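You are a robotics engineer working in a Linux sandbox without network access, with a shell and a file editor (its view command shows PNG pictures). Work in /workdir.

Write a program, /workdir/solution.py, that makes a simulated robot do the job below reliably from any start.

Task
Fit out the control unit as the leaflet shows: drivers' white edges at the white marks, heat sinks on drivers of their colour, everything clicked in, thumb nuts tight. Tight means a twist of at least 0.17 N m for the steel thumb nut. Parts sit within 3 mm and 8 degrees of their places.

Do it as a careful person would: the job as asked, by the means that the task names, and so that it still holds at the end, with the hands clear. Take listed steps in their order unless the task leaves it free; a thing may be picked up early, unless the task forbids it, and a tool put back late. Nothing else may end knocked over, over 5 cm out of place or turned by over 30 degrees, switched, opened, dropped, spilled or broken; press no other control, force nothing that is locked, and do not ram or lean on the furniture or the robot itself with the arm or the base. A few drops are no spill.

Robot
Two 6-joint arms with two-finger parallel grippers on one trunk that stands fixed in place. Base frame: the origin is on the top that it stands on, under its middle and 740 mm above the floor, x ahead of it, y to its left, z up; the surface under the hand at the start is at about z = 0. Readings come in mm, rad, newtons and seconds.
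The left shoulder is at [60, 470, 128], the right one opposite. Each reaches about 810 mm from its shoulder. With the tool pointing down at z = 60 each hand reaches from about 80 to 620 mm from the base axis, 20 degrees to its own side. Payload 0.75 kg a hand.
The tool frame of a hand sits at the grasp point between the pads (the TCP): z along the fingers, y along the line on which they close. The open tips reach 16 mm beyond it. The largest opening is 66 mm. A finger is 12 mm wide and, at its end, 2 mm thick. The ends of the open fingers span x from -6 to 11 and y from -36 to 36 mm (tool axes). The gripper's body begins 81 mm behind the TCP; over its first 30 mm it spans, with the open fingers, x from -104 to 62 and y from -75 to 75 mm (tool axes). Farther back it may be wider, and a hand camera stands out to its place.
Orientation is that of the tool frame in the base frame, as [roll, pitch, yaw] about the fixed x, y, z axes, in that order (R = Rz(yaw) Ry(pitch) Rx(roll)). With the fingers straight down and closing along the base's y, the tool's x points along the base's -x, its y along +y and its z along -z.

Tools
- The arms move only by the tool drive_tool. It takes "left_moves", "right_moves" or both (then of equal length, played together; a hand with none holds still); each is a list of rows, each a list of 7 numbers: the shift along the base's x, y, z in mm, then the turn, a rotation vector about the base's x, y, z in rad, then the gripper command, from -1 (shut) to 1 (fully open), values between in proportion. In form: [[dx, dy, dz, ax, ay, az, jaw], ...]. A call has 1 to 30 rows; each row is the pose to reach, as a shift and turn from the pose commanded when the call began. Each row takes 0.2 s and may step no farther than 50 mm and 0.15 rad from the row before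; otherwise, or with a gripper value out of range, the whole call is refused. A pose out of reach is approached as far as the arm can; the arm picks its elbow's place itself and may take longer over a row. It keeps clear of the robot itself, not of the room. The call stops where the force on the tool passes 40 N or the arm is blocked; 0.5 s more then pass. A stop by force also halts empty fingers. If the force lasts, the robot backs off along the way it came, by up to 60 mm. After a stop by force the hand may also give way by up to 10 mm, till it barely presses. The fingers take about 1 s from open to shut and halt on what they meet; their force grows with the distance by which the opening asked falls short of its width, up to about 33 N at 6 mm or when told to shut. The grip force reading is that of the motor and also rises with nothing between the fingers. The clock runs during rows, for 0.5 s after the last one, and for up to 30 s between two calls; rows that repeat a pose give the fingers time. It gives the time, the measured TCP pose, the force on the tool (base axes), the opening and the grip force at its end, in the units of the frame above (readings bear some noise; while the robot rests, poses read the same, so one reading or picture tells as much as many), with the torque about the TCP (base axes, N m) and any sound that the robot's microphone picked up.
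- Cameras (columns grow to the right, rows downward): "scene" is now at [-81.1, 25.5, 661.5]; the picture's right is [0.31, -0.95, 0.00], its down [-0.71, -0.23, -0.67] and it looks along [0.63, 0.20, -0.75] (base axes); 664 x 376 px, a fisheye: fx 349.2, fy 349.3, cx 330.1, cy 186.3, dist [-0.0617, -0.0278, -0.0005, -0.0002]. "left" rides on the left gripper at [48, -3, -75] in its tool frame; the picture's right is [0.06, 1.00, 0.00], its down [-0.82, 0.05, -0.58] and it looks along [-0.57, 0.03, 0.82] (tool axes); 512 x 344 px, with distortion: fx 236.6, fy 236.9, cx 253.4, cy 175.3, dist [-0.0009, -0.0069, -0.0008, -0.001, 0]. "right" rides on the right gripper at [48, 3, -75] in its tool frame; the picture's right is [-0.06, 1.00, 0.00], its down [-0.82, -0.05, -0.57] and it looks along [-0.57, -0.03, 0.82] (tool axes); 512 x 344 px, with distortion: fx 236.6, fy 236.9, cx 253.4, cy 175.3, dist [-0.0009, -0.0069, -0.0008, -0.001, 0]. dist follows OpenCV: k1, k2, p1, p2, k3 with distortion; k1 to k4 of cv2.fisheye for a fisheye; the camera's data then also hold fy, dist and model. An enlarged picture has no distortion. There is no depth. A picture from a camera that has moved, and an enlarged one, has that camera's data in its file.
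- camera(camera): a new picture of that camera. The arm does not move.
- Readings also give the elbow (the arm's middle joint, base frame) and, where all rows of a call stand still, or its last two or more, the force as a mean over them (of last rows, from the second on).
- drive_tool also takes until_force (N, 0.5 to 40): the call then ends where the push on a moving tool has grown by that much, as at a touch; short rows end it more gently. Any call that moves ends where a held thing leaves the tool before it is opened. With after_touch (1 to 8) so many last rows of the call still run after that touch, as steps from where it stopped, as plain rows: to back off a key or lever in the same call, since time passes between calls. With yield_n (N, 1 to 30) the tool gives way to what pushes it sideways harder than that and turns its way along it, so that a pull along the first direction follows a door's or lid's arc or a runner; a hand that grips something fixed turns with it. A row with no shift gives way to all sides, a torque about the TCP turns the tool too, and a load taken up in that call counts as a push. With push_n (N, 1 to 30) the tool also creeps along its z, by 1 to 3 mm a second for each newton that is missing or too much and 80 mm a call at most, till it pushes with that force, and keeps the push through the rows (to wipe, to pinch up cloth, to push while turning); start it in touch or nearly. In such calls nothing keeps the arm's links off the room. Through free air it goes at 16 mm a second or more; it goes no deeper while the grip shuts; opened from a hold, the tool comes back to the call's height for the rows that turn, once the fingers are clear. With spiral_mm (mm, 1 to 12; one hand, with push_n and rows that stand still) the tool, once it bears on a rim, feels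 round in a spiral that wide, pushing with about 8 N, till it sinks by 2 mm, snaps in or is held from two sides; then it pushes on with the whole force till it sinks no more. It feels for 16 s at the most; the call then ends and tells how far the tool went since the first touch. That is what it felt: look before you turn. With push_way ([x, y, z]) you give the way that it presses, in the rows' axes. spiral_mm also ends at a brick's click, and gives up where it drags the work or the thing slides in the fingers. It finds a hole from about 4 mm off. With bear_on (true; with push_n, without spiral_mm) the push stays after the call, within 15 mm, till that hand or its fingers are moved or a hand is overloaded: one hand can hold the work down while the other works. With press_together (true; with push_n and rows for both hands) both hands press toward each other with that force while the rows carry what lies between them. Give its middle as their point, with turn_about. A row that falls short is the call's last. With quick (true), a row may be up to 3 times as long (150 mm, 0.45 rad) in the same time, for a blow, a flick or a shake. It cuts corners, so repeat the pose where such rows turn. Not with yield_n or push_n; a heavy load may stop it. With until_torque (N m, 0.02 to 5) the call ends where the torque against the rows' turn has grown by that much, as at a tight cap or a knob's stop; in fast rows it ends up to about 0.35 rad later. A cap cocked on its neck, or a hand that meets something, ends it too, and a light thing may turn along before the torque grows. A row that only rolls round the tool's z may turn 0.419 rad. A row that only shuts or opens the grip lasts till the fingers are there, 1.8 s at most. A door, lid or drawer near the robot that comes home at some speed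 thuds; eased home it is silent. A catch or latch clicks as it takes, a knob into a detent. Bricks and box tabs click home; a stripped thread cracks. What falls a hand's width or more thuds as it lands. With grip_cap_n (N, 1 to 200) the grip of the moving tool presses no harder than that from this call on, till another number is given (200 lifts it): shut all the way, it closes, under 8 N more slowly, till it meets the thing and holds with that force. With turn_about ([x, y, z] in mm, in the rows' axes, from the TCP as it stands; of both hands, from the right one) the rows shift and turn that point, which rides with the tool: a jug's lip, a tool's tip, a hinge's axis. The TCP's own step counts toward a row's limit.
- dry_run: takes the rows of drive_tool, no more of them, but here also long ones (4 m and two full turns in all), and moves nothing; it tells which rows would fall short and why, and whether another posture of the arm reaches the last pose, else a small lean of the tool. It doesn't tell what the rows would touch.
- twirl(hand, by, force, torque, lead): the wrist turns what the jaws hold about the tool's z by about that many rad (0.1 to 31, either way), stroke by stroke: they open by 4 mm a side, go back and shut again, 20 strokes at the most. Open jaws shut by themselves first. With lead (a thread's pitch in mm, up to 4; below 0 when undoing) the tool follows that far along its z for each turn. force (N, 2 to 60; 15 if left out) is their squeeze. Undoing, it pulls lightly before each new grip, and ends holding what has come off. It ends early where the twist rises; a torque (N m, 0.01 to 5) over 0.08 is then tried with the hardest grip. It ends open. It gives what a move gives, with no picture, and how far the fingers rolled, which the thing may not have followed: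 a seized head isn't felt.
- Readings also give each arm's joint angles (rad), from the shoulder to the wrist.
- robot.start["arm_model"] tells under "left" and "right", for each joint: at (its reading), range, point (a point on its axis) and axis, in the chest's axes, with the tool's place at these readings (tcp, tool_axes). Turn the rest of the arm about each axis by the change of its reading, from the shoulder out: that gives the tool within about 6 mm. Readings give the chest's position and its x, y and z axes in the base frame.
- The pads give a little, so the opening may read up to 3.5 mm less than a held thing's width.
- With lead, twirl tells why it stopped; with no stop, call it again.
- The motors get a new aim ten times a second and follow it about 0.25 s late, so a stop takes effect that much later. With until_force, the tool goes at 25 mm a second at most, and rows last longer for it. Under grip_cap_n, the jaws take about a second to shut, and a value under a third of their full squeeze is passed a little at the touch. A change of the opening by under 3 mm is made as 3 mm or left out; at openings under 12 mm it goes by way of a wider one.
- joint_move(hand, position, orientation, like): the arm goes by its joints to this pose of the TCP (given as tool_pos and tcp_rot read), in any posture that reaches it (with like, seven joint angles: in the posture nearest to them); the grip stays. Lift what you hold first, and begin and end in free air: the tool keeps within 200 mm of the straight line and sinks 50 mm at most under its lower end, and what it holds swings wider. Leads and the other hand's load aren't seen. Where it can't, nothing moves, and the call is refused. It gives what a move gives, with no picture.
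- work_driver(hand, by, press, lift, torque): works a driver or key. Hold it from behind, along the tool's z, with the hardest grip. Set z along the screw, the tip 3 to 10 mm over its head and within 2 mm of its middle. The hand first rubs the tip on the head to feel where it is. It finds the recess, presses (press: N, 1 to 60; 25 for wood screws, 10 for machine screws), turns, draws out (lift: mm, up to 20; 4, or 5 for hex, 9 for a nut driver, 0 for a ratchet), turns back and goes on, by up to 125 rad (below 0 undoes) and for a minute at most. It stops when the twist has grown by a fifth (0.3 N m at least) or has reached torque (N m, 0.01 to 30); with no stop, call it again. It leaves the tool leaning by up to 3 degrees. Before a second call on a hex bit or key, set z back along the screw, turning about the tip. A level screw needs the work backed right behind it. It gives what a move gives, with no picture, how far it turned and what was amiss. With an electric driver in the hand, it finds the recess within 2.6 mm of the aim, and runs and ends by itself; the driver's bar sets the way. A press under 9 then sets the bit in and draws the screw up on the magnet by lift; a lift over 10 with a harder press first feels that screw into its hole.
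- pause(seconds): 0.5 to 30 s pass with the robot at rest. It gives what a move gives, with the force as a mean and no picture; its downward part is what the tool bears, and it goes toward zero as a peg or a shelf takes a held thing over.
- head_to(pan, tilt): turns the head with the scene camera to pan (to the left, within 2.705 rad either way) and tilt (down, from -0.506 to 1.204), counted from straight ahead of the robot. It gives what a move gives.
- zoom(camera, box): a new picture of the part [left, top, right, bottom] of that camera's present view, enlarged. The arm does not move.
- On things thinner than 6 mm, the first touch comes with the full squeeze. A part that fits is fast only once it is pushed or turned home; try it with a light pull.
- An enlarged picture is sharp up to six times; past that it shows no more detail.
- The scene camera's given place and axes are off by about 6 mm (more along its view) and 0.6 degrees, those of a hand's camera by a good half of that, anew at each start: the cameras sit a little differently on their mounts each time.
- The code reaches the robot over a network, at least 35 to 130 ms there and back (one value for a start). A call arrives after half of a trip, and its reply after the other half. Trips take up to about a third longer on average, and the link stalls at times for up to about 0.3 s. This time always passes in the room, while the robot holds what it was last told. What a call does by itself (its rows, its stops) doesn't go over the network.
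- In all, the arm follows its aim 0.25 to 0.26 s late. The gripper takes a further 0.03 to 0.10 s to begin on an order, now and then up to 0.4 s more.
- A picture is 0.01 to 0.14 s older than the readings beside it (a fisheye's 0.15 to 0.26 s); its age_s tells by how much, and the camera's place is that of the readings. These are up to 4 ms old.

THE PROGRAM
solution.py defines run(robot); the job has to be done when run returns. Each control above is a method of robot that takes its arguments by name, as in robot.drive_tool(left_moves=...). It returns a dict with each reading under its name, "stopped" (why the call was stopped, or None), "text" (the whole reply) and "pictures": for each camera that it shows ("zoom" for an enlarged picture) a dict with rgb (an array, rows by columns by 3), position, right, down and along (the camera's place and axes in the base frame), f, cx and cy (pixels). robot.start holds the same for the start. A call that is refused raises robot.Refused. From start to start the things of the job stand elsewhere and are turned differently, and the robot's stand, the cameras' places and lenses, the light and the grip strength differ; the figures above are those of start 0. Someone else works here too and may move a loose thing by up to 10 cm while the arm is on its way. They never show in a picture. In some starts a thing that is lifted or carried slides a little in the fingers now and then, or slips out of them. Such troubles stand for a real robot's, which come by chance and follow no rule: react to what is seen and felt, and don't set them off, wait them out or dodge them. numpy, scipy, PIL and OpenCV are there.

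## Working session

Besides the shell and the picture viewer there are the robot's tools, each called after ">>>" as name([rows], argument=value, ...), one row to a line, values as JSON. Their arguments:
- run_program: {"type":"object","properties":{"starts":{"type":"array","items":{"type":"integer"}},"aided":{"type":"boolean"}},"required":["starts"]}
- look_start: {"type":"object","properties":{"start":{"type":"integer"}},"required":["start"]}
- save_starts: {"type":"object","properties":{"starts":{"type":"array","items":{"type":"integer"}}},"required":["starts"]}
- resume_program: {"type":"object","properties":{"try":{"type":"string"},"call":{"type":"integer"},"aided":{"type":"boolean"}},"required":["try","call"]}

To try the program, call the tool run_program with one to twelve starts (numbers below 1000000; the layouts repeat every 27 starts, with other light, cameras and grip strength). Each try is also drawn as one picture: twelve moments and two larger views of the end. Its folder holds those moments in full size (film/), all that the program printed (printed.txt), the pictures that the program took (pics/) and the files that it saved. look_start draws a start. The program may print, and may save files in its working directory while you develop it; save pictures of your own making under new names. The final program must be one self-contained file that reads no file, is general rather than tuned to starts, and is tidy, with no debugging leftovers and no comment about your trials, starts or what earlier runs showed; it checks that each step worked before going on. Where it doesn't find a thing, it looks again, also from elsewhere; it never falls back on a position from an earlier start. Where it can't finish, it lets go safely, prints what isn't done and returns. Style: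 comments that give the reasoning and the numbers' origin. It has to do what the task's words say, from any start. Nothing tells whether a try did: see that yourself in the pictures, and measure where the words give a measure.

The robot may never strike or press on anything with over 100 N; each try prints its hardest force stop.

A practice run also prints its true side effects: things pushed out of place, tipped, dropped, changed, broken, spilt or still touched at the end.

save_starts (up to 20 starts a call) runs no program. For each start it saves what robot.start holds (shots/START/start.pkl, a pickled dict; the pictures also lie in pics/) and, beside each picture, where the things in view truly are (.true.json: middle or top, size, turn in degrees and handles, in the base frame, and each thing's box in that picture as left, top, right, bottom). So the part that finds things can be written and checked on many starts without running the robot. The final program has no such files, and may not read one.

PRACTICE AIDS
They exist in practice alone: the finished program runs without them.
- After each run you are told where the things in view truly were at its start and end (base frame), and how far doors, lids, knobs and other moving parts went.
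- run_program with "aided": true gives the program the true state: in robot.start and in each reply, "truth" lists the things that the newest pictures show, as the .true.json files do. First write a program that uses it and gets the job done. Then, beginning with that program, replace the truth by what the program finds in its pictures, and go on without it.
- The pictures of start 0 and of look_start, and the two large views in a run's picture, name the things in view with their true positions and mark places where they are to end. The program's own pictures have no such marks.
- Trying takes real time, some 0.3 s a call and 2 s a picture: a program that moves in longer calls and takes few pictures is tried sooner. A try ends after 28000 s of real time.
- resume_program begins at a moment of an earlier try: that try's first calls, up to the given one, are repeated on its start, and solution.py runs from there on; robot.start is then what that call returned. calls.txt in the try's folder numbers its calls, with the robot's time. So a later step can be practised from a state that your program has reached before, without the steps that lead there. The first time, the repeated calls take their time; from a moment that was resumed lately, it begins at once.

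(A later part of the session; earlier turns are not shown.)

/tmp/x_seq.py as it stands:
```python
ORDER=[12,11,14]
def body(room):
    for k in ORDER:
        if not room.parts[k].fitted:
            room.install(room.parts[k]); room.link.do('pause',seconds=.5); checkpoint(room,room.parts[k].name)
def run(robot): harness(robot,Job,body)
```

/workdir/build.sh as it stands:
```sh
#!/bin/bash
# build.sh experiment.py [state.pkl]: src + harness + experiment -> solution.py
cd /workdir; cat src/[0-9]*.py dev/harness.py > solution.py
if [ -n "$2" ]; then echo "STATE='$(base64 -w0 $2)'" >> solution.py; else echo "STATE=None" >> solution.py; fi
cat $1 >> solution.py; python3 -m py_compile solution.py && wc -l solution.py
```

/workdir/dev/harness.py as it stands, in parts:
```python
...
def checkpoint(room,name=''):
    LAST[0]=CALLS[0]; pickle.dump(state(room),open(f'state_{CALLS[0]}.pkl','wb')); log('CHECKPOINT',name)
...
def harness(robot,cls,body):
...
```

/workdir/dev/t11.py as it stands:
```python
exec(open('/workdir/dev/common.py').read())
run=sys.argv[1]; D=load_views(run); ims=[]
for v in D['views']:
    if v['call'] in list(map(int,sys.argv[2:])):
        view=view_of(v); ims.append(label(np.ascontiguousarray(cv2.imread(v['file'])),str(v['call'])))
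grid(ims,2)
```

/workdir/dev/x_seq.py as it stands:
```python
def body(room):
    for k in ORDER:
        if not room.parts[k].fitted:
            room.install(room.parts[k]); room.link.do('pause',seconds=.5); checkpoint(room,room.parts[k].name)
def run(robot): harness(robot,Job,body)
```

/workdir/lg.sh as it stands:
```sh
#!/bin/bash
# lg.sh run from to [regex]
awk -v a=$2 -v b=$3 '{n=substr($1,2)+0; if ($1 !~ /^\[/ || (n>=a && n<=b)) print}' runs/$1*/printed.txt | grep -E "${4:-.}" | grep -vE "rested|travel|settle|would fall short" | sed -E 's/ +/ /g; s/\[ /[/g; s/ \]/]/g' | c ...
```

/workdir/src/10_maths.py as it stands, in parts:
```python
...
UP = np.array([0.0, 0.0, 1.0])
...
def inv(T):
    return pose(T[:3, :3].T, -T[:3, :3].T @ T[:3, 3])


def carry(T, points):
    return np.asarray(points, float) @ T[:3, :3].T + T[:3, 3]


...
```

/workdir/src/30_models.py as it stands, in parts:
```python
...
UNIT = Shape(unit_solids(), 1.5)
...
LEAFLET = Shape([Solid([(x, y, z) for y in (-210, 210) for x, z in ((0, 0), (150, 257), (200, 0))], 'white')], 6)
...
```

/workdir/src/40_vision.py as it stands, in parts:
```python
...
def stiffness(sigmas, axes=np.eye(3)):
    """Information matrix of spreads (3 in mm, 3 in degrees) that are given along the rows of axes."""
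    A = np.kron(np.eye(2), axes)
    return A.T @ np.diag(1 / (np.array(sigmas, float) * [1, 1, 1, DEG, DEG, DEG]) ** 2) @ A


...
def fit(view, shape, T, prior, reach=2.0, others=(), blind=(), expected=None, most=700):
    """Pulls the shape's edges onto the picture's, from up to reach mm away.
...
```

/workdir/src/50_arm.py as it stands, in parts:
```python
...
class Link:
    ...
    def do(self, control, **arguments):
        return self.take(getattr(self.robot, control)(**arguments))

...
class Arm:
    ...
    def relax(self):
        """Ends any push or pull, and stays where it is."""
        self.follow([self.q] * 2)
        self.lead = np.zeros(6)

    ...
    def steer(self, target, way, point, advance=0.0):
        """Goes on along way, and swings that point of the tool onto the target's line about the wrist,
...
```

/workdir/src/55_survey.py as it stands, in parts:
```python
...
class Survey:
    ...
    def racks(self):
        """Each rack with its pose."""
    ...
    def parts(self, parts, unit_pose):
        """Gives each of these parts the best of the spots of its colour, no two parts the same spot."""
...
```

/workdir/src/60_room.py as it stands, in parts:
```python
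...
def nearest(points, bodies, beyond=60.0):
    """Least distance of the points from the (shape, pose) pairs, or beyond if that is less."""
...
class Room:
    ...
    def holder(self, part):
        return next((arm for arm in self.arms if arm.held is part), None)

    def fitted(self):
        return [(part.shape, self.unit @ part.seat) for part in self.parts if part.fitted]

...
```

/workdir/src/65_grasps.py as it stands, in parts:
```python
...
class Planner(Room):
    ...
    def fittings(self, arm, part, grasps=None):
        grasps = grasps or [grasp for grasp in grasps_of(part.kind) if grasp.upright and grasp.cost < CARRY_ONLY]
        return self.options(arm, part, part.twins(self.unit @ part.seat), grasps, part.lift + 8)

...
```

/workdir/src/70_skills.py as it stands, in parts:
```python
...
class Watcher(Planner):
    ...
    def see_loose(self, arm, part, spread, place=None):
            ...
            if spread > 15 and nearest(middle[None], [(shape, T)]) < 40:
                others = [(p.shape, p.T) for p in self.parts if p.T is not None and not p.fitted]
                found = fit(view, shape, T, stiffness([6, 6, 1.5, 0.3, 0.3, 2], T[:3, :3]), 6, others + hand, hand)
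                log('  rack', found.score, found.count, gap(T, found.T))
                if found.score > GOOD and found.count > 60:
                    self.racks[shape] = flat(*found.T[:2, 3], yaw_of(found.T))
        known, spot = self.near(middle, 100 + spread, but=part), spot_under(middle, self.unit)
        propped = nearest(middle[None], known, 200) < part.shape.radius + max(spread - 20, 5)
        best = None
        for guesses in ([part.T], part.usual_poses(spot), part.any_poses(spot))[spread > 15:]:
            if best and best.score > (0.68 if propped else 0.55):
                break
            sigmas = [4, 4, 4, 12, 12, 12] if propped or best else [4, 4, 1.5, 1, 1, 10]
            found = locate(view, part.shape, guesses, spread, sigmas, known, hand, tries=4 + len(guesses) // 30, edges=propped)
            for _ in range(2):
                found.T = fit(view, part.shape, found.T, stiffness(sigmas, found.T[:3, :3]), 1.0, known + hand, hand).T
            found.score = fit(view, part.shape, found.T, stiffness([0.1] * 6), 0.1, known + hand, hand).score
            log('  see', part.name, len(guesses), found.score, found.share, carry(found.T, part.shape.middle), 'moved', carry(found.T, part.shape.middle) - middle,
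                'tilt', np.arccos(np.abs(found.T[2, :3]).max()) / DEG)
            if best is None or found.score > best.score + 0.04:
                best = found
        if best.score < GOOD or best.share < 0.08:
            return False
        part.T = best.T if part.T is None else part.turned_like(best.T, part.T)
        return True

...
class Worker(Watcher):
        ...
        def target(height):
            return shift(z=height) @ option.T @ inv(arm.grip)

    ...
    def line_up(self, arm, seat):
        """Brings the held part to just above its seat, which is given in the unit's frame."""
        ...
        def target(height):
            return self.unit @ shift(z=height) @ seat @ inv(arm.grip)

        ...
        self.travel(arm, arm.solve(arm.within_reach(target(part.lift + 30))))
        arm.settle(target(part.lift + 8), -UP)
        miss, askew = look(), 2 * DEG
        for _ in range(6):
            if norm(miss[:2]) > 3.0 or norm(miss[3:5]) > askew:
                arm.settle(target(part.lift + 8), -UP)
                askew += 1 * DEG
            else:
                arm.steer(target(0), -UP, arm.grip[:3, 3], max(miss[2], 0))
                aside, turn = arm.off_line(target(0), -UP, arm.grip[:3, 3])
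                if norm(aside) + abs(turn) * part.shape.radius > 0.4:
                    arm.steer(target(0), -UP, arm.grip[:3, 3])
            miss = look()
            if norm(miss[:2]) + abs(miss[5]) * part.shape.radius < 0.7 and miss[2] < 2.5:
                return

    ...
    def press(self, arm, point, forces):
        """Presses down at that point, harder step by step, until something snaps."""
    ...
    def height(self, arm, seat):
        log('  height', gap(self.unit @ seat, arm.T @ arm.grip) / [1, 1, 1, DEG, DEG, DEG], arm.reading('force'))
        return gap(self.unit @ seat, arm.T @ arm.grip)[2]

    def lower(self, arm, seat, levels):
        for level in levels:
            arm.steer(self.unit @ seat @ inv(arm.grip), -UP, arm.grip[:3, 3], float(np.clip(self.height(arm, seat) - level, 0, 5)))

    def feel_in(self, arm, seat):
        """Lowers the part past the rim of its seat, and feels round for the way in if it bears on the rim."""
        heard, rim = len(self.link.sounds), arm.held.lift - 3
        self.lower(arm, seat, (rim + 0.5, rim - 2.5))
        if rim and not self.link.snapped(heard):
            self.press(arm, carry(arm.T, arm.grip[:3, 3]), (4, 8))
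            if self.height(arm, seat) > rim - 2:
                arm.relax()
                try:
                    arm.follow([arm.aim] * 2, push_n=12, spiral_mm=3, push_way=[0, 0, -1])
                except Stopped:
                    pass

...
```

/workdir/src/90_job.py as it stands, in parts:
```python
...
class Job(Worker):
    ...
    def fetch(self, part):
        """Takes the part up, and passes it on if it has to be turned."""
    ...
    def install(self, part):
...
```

View /workdir/m.png

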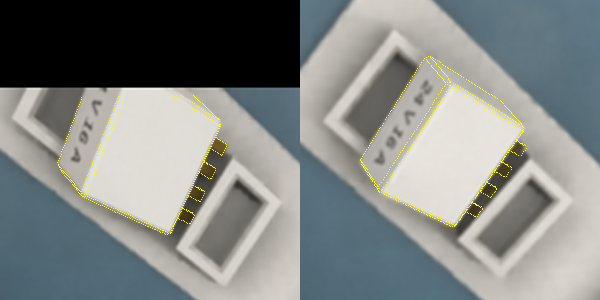

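```bash
cd /workdir && python3 - <<'E'
p='/workdir/src/70_skills.py'; s=open(p).read()
s=s.replace('''            found.score = fit(view, part.shape, found.T, stiffness([0.1] * 6), 0.1, known + hand, hand).score
''','''            still = fit(view, part.shape, found.T, stiffness([0.1] * 6), 0.1, known + hand, hand)
            # A few edges can fit by chance, and nothing lies inside the table or another thing, pins aside.
            points = carry(found.T, part.shape.edge_at[part.shape.edge_at[:, 2] >= 0])
            found.score = still.score * (still.count > 70 and min(points[:, 2].min(), nearest(points, standing)) > -4.5)
''')
s=s.replace("        best = None\n        for guesses","        best, standing = None, [(UNIT, self.unit), (LEAFLET, self.leaflet), *self.fitted(), *self.racks.items()]\n        for guesses")
s=s.replace("arm.steer(target(0), -UP, arm.grip[:3, 3], max(miss[2], 0))","arm.steer(target(0), -UP, arm.grip[:3, 3], max(miss[2] - 2.5, 0))").replace("and miss[2] < 2.5:","and miss[2] < 4:")
s=s.replace("self.lower(arm, seat, (rim + 0.5, rim - 2.5))","self.lower(arm, seat, (rim + 2, rim + 0.5, rim - 2.5))")
s=s.replace('''        for level in levels:
            arm.steer(self.unit @ seat @ inv(arm.grip), -UP, arm.grip[:3, 3], float(np.clip(self.height(arm, seat) - level, 0, 5)))
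''','''        for level in levels:
            to_go = self.height(arm, seat) - level
            if to_go > 0.5:
                arm.steer(self.unit @ seat @ inv(arm.grip), -UP, arm.grip[:3, 3], min(to_go, 5))
''')
open(p,'w').write(s)
E
cat > dev/x_nut.py <<'E'
def body(room):
    for k in (11,14):
        if not room.parts[k].fitted:
            room.install(room.parts[k]); room.link.do('pause',seconds=.5); checkpoint(room,room.parts[k].name)
    part=room.parts[15]
    while not room.holder(part): room.fetch(part)
    arm=room.holder(part); option=room.fittings(arm,part,[arm.grasp])[0]; seat=inv(room.unit)@option.T
    room.line_up(arm,seat); room.seat=seat
    room.link.do('pause',seconds=.5); checkpoint(room,'nut above')
    room.lower(arm,seat,(11,9.5,7,5)); room.press(arm,carry(arm.T,arm.grip[:3,3]),(3,6)); room.height(arm,seat)
    arm.relax(); room.height(arm,seat)
    room.link.do('pause',seconds=.5); checkpoint(room,'nut on')
    for _ in range(4):
        r=room.link.do('twirl',hand=arm.side,by=12.0,force=15,torque=0.25,lead=1.0); print([l for l in r['text'].split('\n') if not l.startswith(('left_','right_','chest','head'))],arm.q,arm.opening); room.height(arm,seat)
        if r['stopped']: break
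def run(robot): harness(robot,Job,body)
E
./build.sh dev/x_nut.py runs/025_start1/state_503.pkl
```

```text
2052 solution.py
```

>>> resume_program(try="025_start1", call=503)

```text
start 1: the program ran to its end; ended at 1210 s after 380 calls; force stops 1, the hardest at 41 N; side effects: none; picture: runs/026_start1/film.png
truly, at the start (base frame, mm): control unit middle [314.0, 46.0, 47.0], turned -174.0 degrees; fan bridge middle [384.0, 280.0, 7.0], turned -92.0 degrees; red motor driver middle [166.0, 261.0, 7.0], turned -22.0 degrees; green motor driver middle [180.0, 460.0, 7.0], turned 167.0 degrees; blue motor driver middle [147.0, 182.0, 7.0], turned -118.0 degrees; purple motor driver middle [97.0, 348.0, 7.0], turned 133.0 degrees; red heat sink middle [297.0, 353.0, 7.0], turned 80.0 degrees; green heat sink middle [240.0, 157.0, 7.0], turned -134.0 degrees; blue heat sink middle [221.0, 452.0, 7.0], turned 165.0 degrees; purple heat sink middle [308.0, 150.0, 7.0], turned -20.0 degrees; red blade fuse middle [366.0, -286.0, 3.0], turned 149.0 degrees; blue blade fuse middle [340.0, -93.0, 3.0], turned -143.0 degrees; yellow blade fuse middle [186.0, -63.0, 3.0], turned -167.0 degrees; relay middle [217.0, -302.0, 15.0], turned -95.0 degrees; green terminal block middle [127.0, -354.0, 6.0], turned -167.0 degrees; orange terminal block middle [152.0, -196.0, 6.0], turned 56.0 degrees
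truly, at the end (base frame, mm): control unit middle [304.0, 77.0, 52.0], turned -171.0 degrees; fan bridge middle [384.0, 280.0, 7.0], turned -92.0 degrees; red motor driver middle [360.0, 63.0, 54.0], turned -172.0 degrees; green motor driver middle [325.0, 58.0, 54.0], turned -173.0 degrees; blue motor driver middle [147.0, 182.0, 7.0], turned -118.0 degrees; purple motor driver middle [97.0, 348.0, 7.0], turned 133.0 degrees; red heat sink middle [361.0, 61.0, 67.0], turned -171.0 degrees; green heat sink middle [240.0, 157.0, 7.0], turned -134.0 degrees; blue heat sink middle [221.0, 452.0, 7.0], turned 165.0 degrees; purple heat sink middle [311.0, 151.0, 7.0], turned -21.0 degrees; red blade fuse middle [368.0, 118.0, 63.0], turned 8.0 degrees; yellow blade fuse middle [186.0, -63.0, 3.0], turned -167.0 degrees; relay middle [295.0, 106.0, 70.0], turned -171.0 degrees; green terminal block middle [264.0, 101.0, 64.0], turned 9.0 degrees; orange terminal block middle [152.0, -196.0, 6.0], turned 56.0 degrees; steel thumb nut middle [391.0, -172.0, 7.0], turned 92.0 degrees
 again 0.57 391 [ 0.96 -0.2   0.7  -1.57 -4.72  0.02]
[845]   miss [ 0.17 -0.76 -0.68  0.67 -0.54  0.04]
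[848]   unit 0.48 692 [ 0.65 -0.21  0.66 -0.04 -0.39 -0.33] z 6.21
[848]   held white relay 0.57 391 [ 0.38  0.03 -0.4   0.17  0.24 -0.04] opening 12.8
[848]   held again 0.58 390 [ 1.03 -0.22  0.58 -1.53 -4.56  0.03]
[848]   miss [-0.01  0.06 -1.97  1.07 -0.09  0.9 ]
[848]   height [-0.01  0.06  6.83  1.07 -0.09  0.9 ] [-2.0, 2.3, 4.3]
[848]   height [-0.01  0.06  6.83  1.07 -0.09  0.9 ] [-2.0, 2.3, 4.3]
[849]   height [ 0.14  0.22  6.88  0.99 -0.09 -0.21] [-4.2, 6.2, 1.5]
[851]     press 4 [1.4, -3.4, 6.8] [290.58 105.    77.17]
[852]     press 8 [0.5, -1.0, 7.3] [290.48 105.2   77.16]
[852]   height [-0.1   1.05  5.11  1.29 -0.04 -0.26] [0.5, -1.0, 7.3]
[855]     press 8 [6.3, -6.8, 30.8] [291.32 106.65  75.48]
[856]     press 13 [3.1, -4.5, 33.6] [291.24 106.84  75.39]
[857]     press 18 [2.4, -5.1, 35.1] [290.91 107.17  75.38]
[858]   height [-0.38 -0.02  3.38  7.31  2.69  1.67] [4.7, -6.2, 15.1]
[860]       rested [  0.58  15.83 -77.84   4.93  68.91   8.62]
[860]   sounds []
[861]   unit 0.29 618 [-1.3   2.23 -5.81  0.41 -0.06  1.56] z 0.39
[861] TROUBLE the unit is not where it was
[863]       rested [ 2.82  0.17  5.79 -3.21 -7.86  0.5 ]
[864]       rested [ 1.7  -0.11  0.43 -0.01 -0.33  3.72]
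[864]   travel left 1 18 30
[879] PLAN white relay 3 left 1 20.0 20.62 right 2.88 4.33
[880]   travel left 1 19 18.13
[883]   see white relay 24 0.24 0.18 [285.92 113.27  50.64] moved [-17.72   4.07   0.57] tilt 7.24
[883]   see white relay 300 0.41 0.31 [291.64 110.5   66.36] moved [-12.     1.3   16.29] tilt 17.81
[883] TROUBLE the white relay is not where it was
Traceback (most recent call last):
  File "solution.py", line 2033, in harness
    body(room)
    ~~~~^^^^^^
  File "solution.py", line 2040, in body
    room.install(room.parts[k]); room.link.do('pause',seconds=.5); checkpoint(room,room.parts[k].name)
    ~~~~~~~~~~~~^^^^^^^^^^^^^^^
  File "solution.py", line 1974, in install
    raise mishap or Trouble(f'the {part.name} cannot be brought to its place')
  File "solution.py", line 1966, in install
    self.fetch(part)
    ~~~~~~~~~~^^^^^^
  File "solution.py", line 1913, in fetch
    if self.approach(plan[0], part):
       ~~~~~~~~~~~~~^^^^^^^^^^^^^^^
  File "solution.py", line 1694, in approach
    raise Lost(f'the {part.name} is not where it was')
<run_path>.Lost: the white relay is not where it was

[883] END real 597.98 cpu 104.24 sim 1210.3
```

```bash
cd /workdir && W=125 ./lg.sh 026 503 680 '^\[' | grep -v -E "held again|see white relay 24 " | head -78
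```

```text
[508] see white relay 300 0.11 -0.01 [343.16 -385.62 15.16] moved [-2.34 3.88 7.16] tilt 0.11
[512] rack 0.82 732 [-2.18 -3.04 3.89 -0. 0. -0.]
[512] see white relay 300 0.0 0.14 [215.61 -284.57 14.11] moved [-8.82 -62. 6.11] tilt 7.69
[516] rack 0.79 554 [-0.02 -0.06 -1.96 -0. 0. 0.]
[516] see white relay 300 0.58 0.24 [212.85 -303.46 14.01] moved [-5. -1.16 6.01] tilt 28.64
[516] PLAN white relay 3 right 1 20.0 21.48 left 0.0 0.05
[520] rack 0.72 215 [1.25 -0.84 -2.2 0. -0. 0.]
[520] see white relay 300 0.47 0.23 [212.75 -303.52 15.89] moved [-0.1 -0.05 1.89] tilt 33.53
[524] see white relay 1 0.42 0.25 [212.38 -303.85 14.84] moved [-0.37 -0.33 -1.05] tilt 33.72
[524] see white relay 300 0.35 0.25 [212.54 -303.83 14.9] moved [-0.21 -0.31 -0.99] tilt 34.56
[524] TROUBLE the white relay is not where it was
[546] see white relay 300 0.1 -0.01 [338.13 -386.43 14.84] moved [-7.27 3.13 6.84] tilt 2.66
[550] see white relay 300 0.11 -0.01 [338.35 -385.89 15.75] moved [-4.76 2.58 7.75] tilt 1.64
[554] see white relay 300 0.15 -0.25 [385.68 -173.85 13.66] moved [-3.41 -1.27 5.66] tilt 12.47
[558] see white relay 300 0.0 0.14 [485.8 -147.79 13.67] moved [50.73 68.76 5.67] tilt 18.69
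[562] rack 0.61 755 [0.22 -2.92 3.39 0. -0. -0.]
[562] see white relay 300 0.0 0.1 [210. -284.31 18.1] moved [-14.35 -61.74 10.1] tilt 21.25
[566] rack 0.78 556 [-2.61 -0.15 -2.18 -0. 0. 0.]
[566] see white relay 300 0.58 0.24 [212.8 -303.28 13.64] moved [-4.97 -0.99 5.64] tilt 28.61
[566] PLAN white relay 3 right 1 20.96 24.23 left 0.0 0.04
[571] rack 0.73 201 [2.4 -0.21 -1.46 0. 0. 0.]
[571] see white relay 300 0.66 0.21 [212.78 -303.78 15.13] moved [-0.03 -0.5 1.49] tilt 34.28
[574] see white relay 1 0.8 0.23 [213.12 -303.81 15.14] moved [0.34 -0.03 0.01] tilt 34.12
[579] at part [0.21 0.13 0.64 0.11 -0. -0.01] [-0.2, 1.6, 3.0]
[580] shut 26.9 33.4 [0.2 0.23 0.78 0.13 -0.05 -0.03]
[582] held white relay 0.76 714 [0.14 -1.01 -0.14 0.26 -0.55 -0.02] opening 26.9
[586] held white relay 0.53 728 [-0.95 -0.72 0.57 0.29 -0.38 0.06] opening 26.9
[591] giver 0.31 614 [-1.05 0.26 -1.95 0.02 -0.02 0.3]
[591] given 0.71 463 [0.19 -0.24 1. 0.23 0.01 -0.05]
[593] giver 0.24 341 [-0.52 0.45 -1.53 0.12 -0.06 -0.64]
[593] given 0.7 459 [0.09 -0.36 0.49 0.16 0.14 -0.05]
[595] giver 0.29 349 [-0.7 0.41 -1.23 0.08 -0.02 -0.59]
[595] given 0.7 459 [0.38 -0.36 0.61 0.2 0.21 -0.01]
[599] at part [-0.1 0.88 -0.28 -0.16 0.28 0.13] [-2.1, 5.4, 0.3]
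[600] shut 12.8 33.0 [0.34 1.15 0.41 -0.16 0.28 0.13]
[604] held white relay 0.7 427 [0.16 0.38 0.23 -0.21 0.02 -0.18] opening 12.8
[609] unit 0.68 616 [-0.02 -0.27 -0.18 -0.03 0.01 0.01] z -0.18
[609] held white relay 0.67 395 [1.29 -0.09 -0.67 -0.38 -0.03 -0.4] opening 12.8
[609] miss [-0.7 1.97 8.01 0.24 -0. -0.24]
[612] unit 0.68 666 [-0.05 0.19 0.05 -0.02 0.02 0.01] z -0.13
[612] held white relay 0.6 394 [1.22 -0.06 -0.53 -0.14 -0.04 -0.14] opening 12.8
[612] miss [-0.37 -0.98 1.94 -0.26 0.01 0.51]
[615] unit 0.69 683 [0.01 0.13 -0.01 0.01 0.01 -0.] z -0.14
[615] held white relay 0.61 393 [1.25 -0.09 -0.61 -0.26 -0.15 -0.17] opening 12.8
[615] miss [-0.45 -0.55 0.07 -0.26 -0.1 0.33]
[618] unit 0.7 665 [-0.14 0.03 -0.21 0.03 -0.02 -0.01] z -0.35
[618] held white relay 0.56 392 [1.12 -0.07 -0.26 -0.27 -0.47 -0.01] opening 12.8
[618] miss [0.83 -0.09 -0.08 -0.37 -0.5 0.24]
[621] unit 0.68 678 [0.02 -0.09 0.08 0. 0.02 -0.04] z -0.27
[621] held white relay 0.63 394 [1.25 -0.41 -0.82 -2.08 -0.17 -0.17] opening 12.9
[621] miss [-0.22 -0.76 -1.38 -0.16 -2.16 -0.17]
[623] unit 0.69 607 [0.03 -0.14 0.11 -0.02 -0.03 -0.01] z -0.16
[623] held white relay 0.65 397 [1.24 -0.41 -0.88 -1.93 -0.08 -0.09] opening 12.9
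[623] miss [-0.61 -0.96 6.84 0.03 0.13 0.26]
[626] unit 0.71 670 [0.04 0.03 -0.09 -0.03 0.02 -0.] z -0.25
[626] held white relay 0.5 396 [0.73 -0. 0.34 -0.27 -1.63 0.42] opening 12.9
[626] miss [0.06 -0.65 3.04 -1.06 1.48 0.81]
[626] height [0.06 -0.65 11.84 -1.06 1.48 0.81] [1.0, -3.0, 2.6]
[627] height [0.32 0.43 8.89 -1.04 1.43 -0.28] [0.8, -2.1, 2.9]
[628] height [0.04 -0. 6.69 -1.03 1.54 0.08] [1.6, -2.9, 10.1]
[630] press 4 [-0.9, 2.6, 6.6] [301.82 76.76 71.36]
[631] press 8 [1.5, -1.7, 12.1] [301.85 76.83 71.34]
[631] height [0.05 0.02 6.68 -0.79 1.29 0.29] [1.5, -1.7, 12.1]
[634] press 8 [-6.4, 6.2, 33.2] [301.92 80.22 67.81]
[635] STOPPED drive_tool stopped in row 3 (left hand): the force on the tool passed its limit at 41 N (the readings are from 
[636] height [-0.11 -2.56 2.88 1.8 1.56 -0.48] [-1.8, 2.3, -3.5]
[638] sounds []
[639] unit 0.63 566 [0.11 0.34 0.27 0.13 -0.06 -0.04] z 0.02
[639] seated white relay 0.48 545 [-0.06 -0.5 1.85 4.56 0.06 -0.19]
[645] press 4 [-2.7, 4.7, 4.9] [302.59 76.05 78.44]
[646] press 10 [2.1, -2.9, 17.5] [302.69 76.15 78.34]
[647] press 16 [1.0, -3.1, 23.6] [302.66 76.13 78.34]
[648] press 21 [2.0, -2.2, 25.7] [302.76 76.24 78.33]
[649] press 26 [5.0, -8.0, 32.7] [302.79 76.6 78.14]
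[650] press 30 [2.7, -7.5, 37.2] [302.95 76.71 78.03]
[653] TROUBLE the white relay has not clicked in
[656] PLAN white relay 3 left 0 0.0 0.28 left 0.0 0.05
[660] see white relay 300 0.58 0.31 [301.35 78.64 64.44] moved [-0.73 1.23 2.33] tilt 12.1
```

```bash
cd /workdir && rm -f m.png; python3 dev/t11.py runs/026_start1 618 626 639 660; sed -n '627,640p' runs/026_start1/calls.txt | cut -c1-200; grep -E "^\[63[2-5]\]" runs/026_start1/printed.txt | cut -c1-300
```

```text
627 791.3 s drive_tool
628 792.5 s drive_tool
629 793.4 s drive_tool
630 794.6 s drive_tool
631 795.8 s drive_tool
632 796.7 s drive_tool
633 814.1 s drive_tool
634 815.3 s drive_tool
635 816.5 s drive_tool
636 817.4 s drive_tool
637 819.0 s drive_tool
638 821.2 s drive_tool
639 821.2 s zoom
640 823.0 s drive_tool
[634]     press 8 [-6.4, 6.2, 33.2] [301.92  80.22  67.81]
[635] STOPPED drive_tool stopped in row 3 (left hand): the force on the tool passed its limit at 41 N (the readings are from after the stop); the commanded
```

View /workdir/m.png

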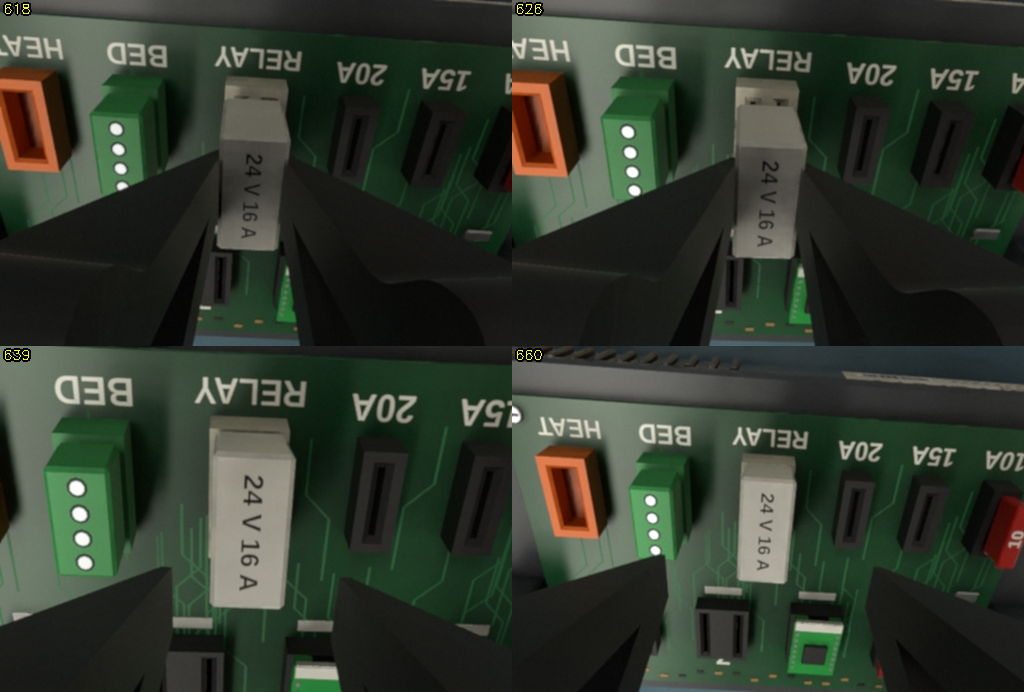

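```bash
cd /workdir && W=125 ./lg.sh 026 660 790 '^\[' | grep -v -E "held again|see white relay 24 | unit | miss |held white" | head -60
```

```text
[660] see white relay 300 0.58 0.31 [301.35 78.64 64.44] moved [-0.73 1.23 2.33] tilt 12.1
[663] see white relay 1 0.66 0.3 [301.95 78.3 63.19] moved [0.6 -0.35 -1.25] tilt 9.18
[663] see white relay 300 0.66 0.31 [301.95 78.3 63.19] moved [0.6 -0.35 -1.25] tilt 9.18
[665] see white relay 1 0.63 0.29 [301.83 78.56 63.11] moved [-0.13 0.26 -0.08] tilt 8.25
[665] see white relay 300 0.61 0.3 [301.88 78.95 63.13] moved [-0.07 0.65 -0.06] tilt 4.16
[667] at part [0.09 -0.2 -0.56 0.92 -0.75 0.21] [1.8, -0.9, 3.6]
[668] shut 12.8 33.6 [-0.08 -0.22 -0.34 0.94 -0.9 0.21]
[709] height [0.03 -0.53 7.69 0.19 1.34 0.37] [1.0, -2.8, 1.6]
[709] height [0.03 -0.53 7.69 0.19 1.34 0.37] [1.0, -2.8, 1.6]
[710] height [0.22 -0.49 7.43 0.09 1.32 -0.08] [-5.1, 5.4, 1.3]
[712] press 4 [1.7, -0.4, 5.9] [296.31 91.94 71.84]
[713] press 8 [1.0, 0.4, 10.8] [296.08 92.03 71.74]
[713] height [-0.35 1.44 5.48 0.51 1.63 -0.24] [1.0, 0.4, 10.8]
[716] press 8 [-3.2, 1.9, 35.0] [295.86 96.13 68.65]
[717] height [-0.68 -1.34 2.18 5.18 2.55 -0.74] [-2.5, -2.5, 18.3]
[719] sounds []
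[720] seated white relay 0.6 545 [-0.13 -1.06 2.95 5.78 1.12 -0.5]
[726] press 4 [-4.2, 6.7, 3.5] [296.36 91.96 78.36]
[727] press 10 [0.1, -0.1, 13.5] [296.44 92.09 78.25]
[728] press 16 [1.4, -1.1, 19.9] [296.45 92.06 78.26]
[729] press 21 [2.9, -2.3, 26.6] [296.53 92.15 78.25]
[730] press 26 [1.3, -0.2, 29.0] [296.53 92.25 78.25]
[731] press 30 [3.8, -5.4, 34.0] [296.64 92.25 78.25]
[734] TROUBLE the white relay has not clicked in
[737] PLAN white relay 3 left 0 0.0 0.35 left 0.0 0.05
[741] see white relay 300 0.49 0.32 [295.24 95.78 65.18] moved [-0.8 0.6 2.12] tilt 11.02
[744] see white relay 1 0.68 0.28 [296.11 95.2 63.3] moved [0.87 -0.57 -1.88] tilt 8.45
[744] see white relay 300 0.68 0.3 [296.11 95.2 63.3] moved [0.87 -0.57 -1.88] tilt 8.45
[748] at part [1.91 -0.43 0.13 2.52 -2.77 0.26] [1.2, -0.5, 3.2]
[749] shut 12.9 33.0 [1.9 -0.23 0.24 2.56 -2.8 0.23]
```

```bash
cd /workdir; ls; wc -l src/* dev/*.py; cat build.sh seq.sh lg.sh
```

```text
__pycache__
build.sh
dev
lg.sh
m.png
m2.png
pics
runs
seq.sh
shots
show_truth.py
solution.py
src
start0
    88 src/10_maths.py
   117 src/20_solids.py
   202 src/30_models.py
   164 src/40_vision.py
   132 src/45_search.py
   309 src/50_arm.py
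   142 src/55_survey.py
   205 src/60_room.py
   167 src/65_grasps.py
   366 src/70_skills.py
    82 src/90_job.py
    16 dev/an1.py
     6 dev/an2.py
    20 dev/an3.py
    26 dev/an4.py
    24 dev/an5.py
    31 dev/an6.py
    40 dev/base0.py
    23 dev/cal1.py
    35 dev/cal2.py
    21 dev/cal3.py
    30 dev/cal4.py
    11 dev/cal5.py
    31 dev/cal6.py
   125 dev/common.py
    13 dev/geo_blk.py
    34 dev/geo_brg.py
    36 dev/geo_drv2.py
    23 dev/geo_finger.py
    42 dev/geo_finger2.py
    40 dev/geo_finger3.py
    16 dev/geo_finger4.py
    15 dev/geo_hand.py
    21 dev/geo_leaf.py
    26 dev/geo_nut.py
    62 dev/geo_parts.py
    28 dev/geo_unit.py
    15 dev/geo_unit2.py
    27 dev/geo_unit3.py
    61 dev/harness.py
    61 dev/kin0.py
    11 dev/mont.py
    20 dev/ortho.py
    19 dev/plot.py
    20 dev/reach.py
    17 dev/stats.py
    24 dev/t1.py
    14 dev/t10.py
     6 dev/t11.py
    10 dev/t12.py
    28 dev/t2.py
    14 dev/t3.py
    17 dev/t4.py
    13 dev/t5.py
    11 dev/t6.py
     7 dev/t7.py
    10 dev/t8.py
    12 dev/t9.py
    21 dev/x_brg.py
    25 dev/x_drv.py
    20 dev/x_fric.py
    16 dev/x_nut.py
    19 dev/x_sag.py
    29 dev/x_self.py
     5 dev/x_seq.py
     3 dev/x_setup.py
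    18 dev/x_spi.py
    20 dev/x_survey.py
  3362 total
#!/bin/bash
# build.sh experiment.py [state.pkl]: src + harness + experiment -> solution.py
cd /workdir; cat src/[0-9]*.py dev/harness.py > solution.py
if [ -n "$2" ]; then echo "STATE='$(base64 -w0 $2)'" >> solution.py; else echo "STATE=None" >> solution.py; fi
cat $1 >> solution.py; python3 -m py_compile solution.py && wc -l solution.py
#!/bin/bash
# seq.sh "order" [state]
cd /workdir; (echo "ORDER=$1"; cat dev/x_seq.py) > /tmp/x_seq.py; ./build.sh /tmp/x_seq.py $2
#!/bin/bash
# lg.sh run from to [regex]
awk -v a=$2 -v b=$3 '{n=substr($1,2)+0; if ($1 !~ /^\[/ || (n>=a && n<=b)) print}' runs/$1*/printed.txt | grep -E "${4:-.}" | grep -vE "rested|travel|settle|would fall short" | sed -E 's/ +/ /g; s/\[ /[/g; s/ \]/]/g' | cut -c1-${W:-170}
```

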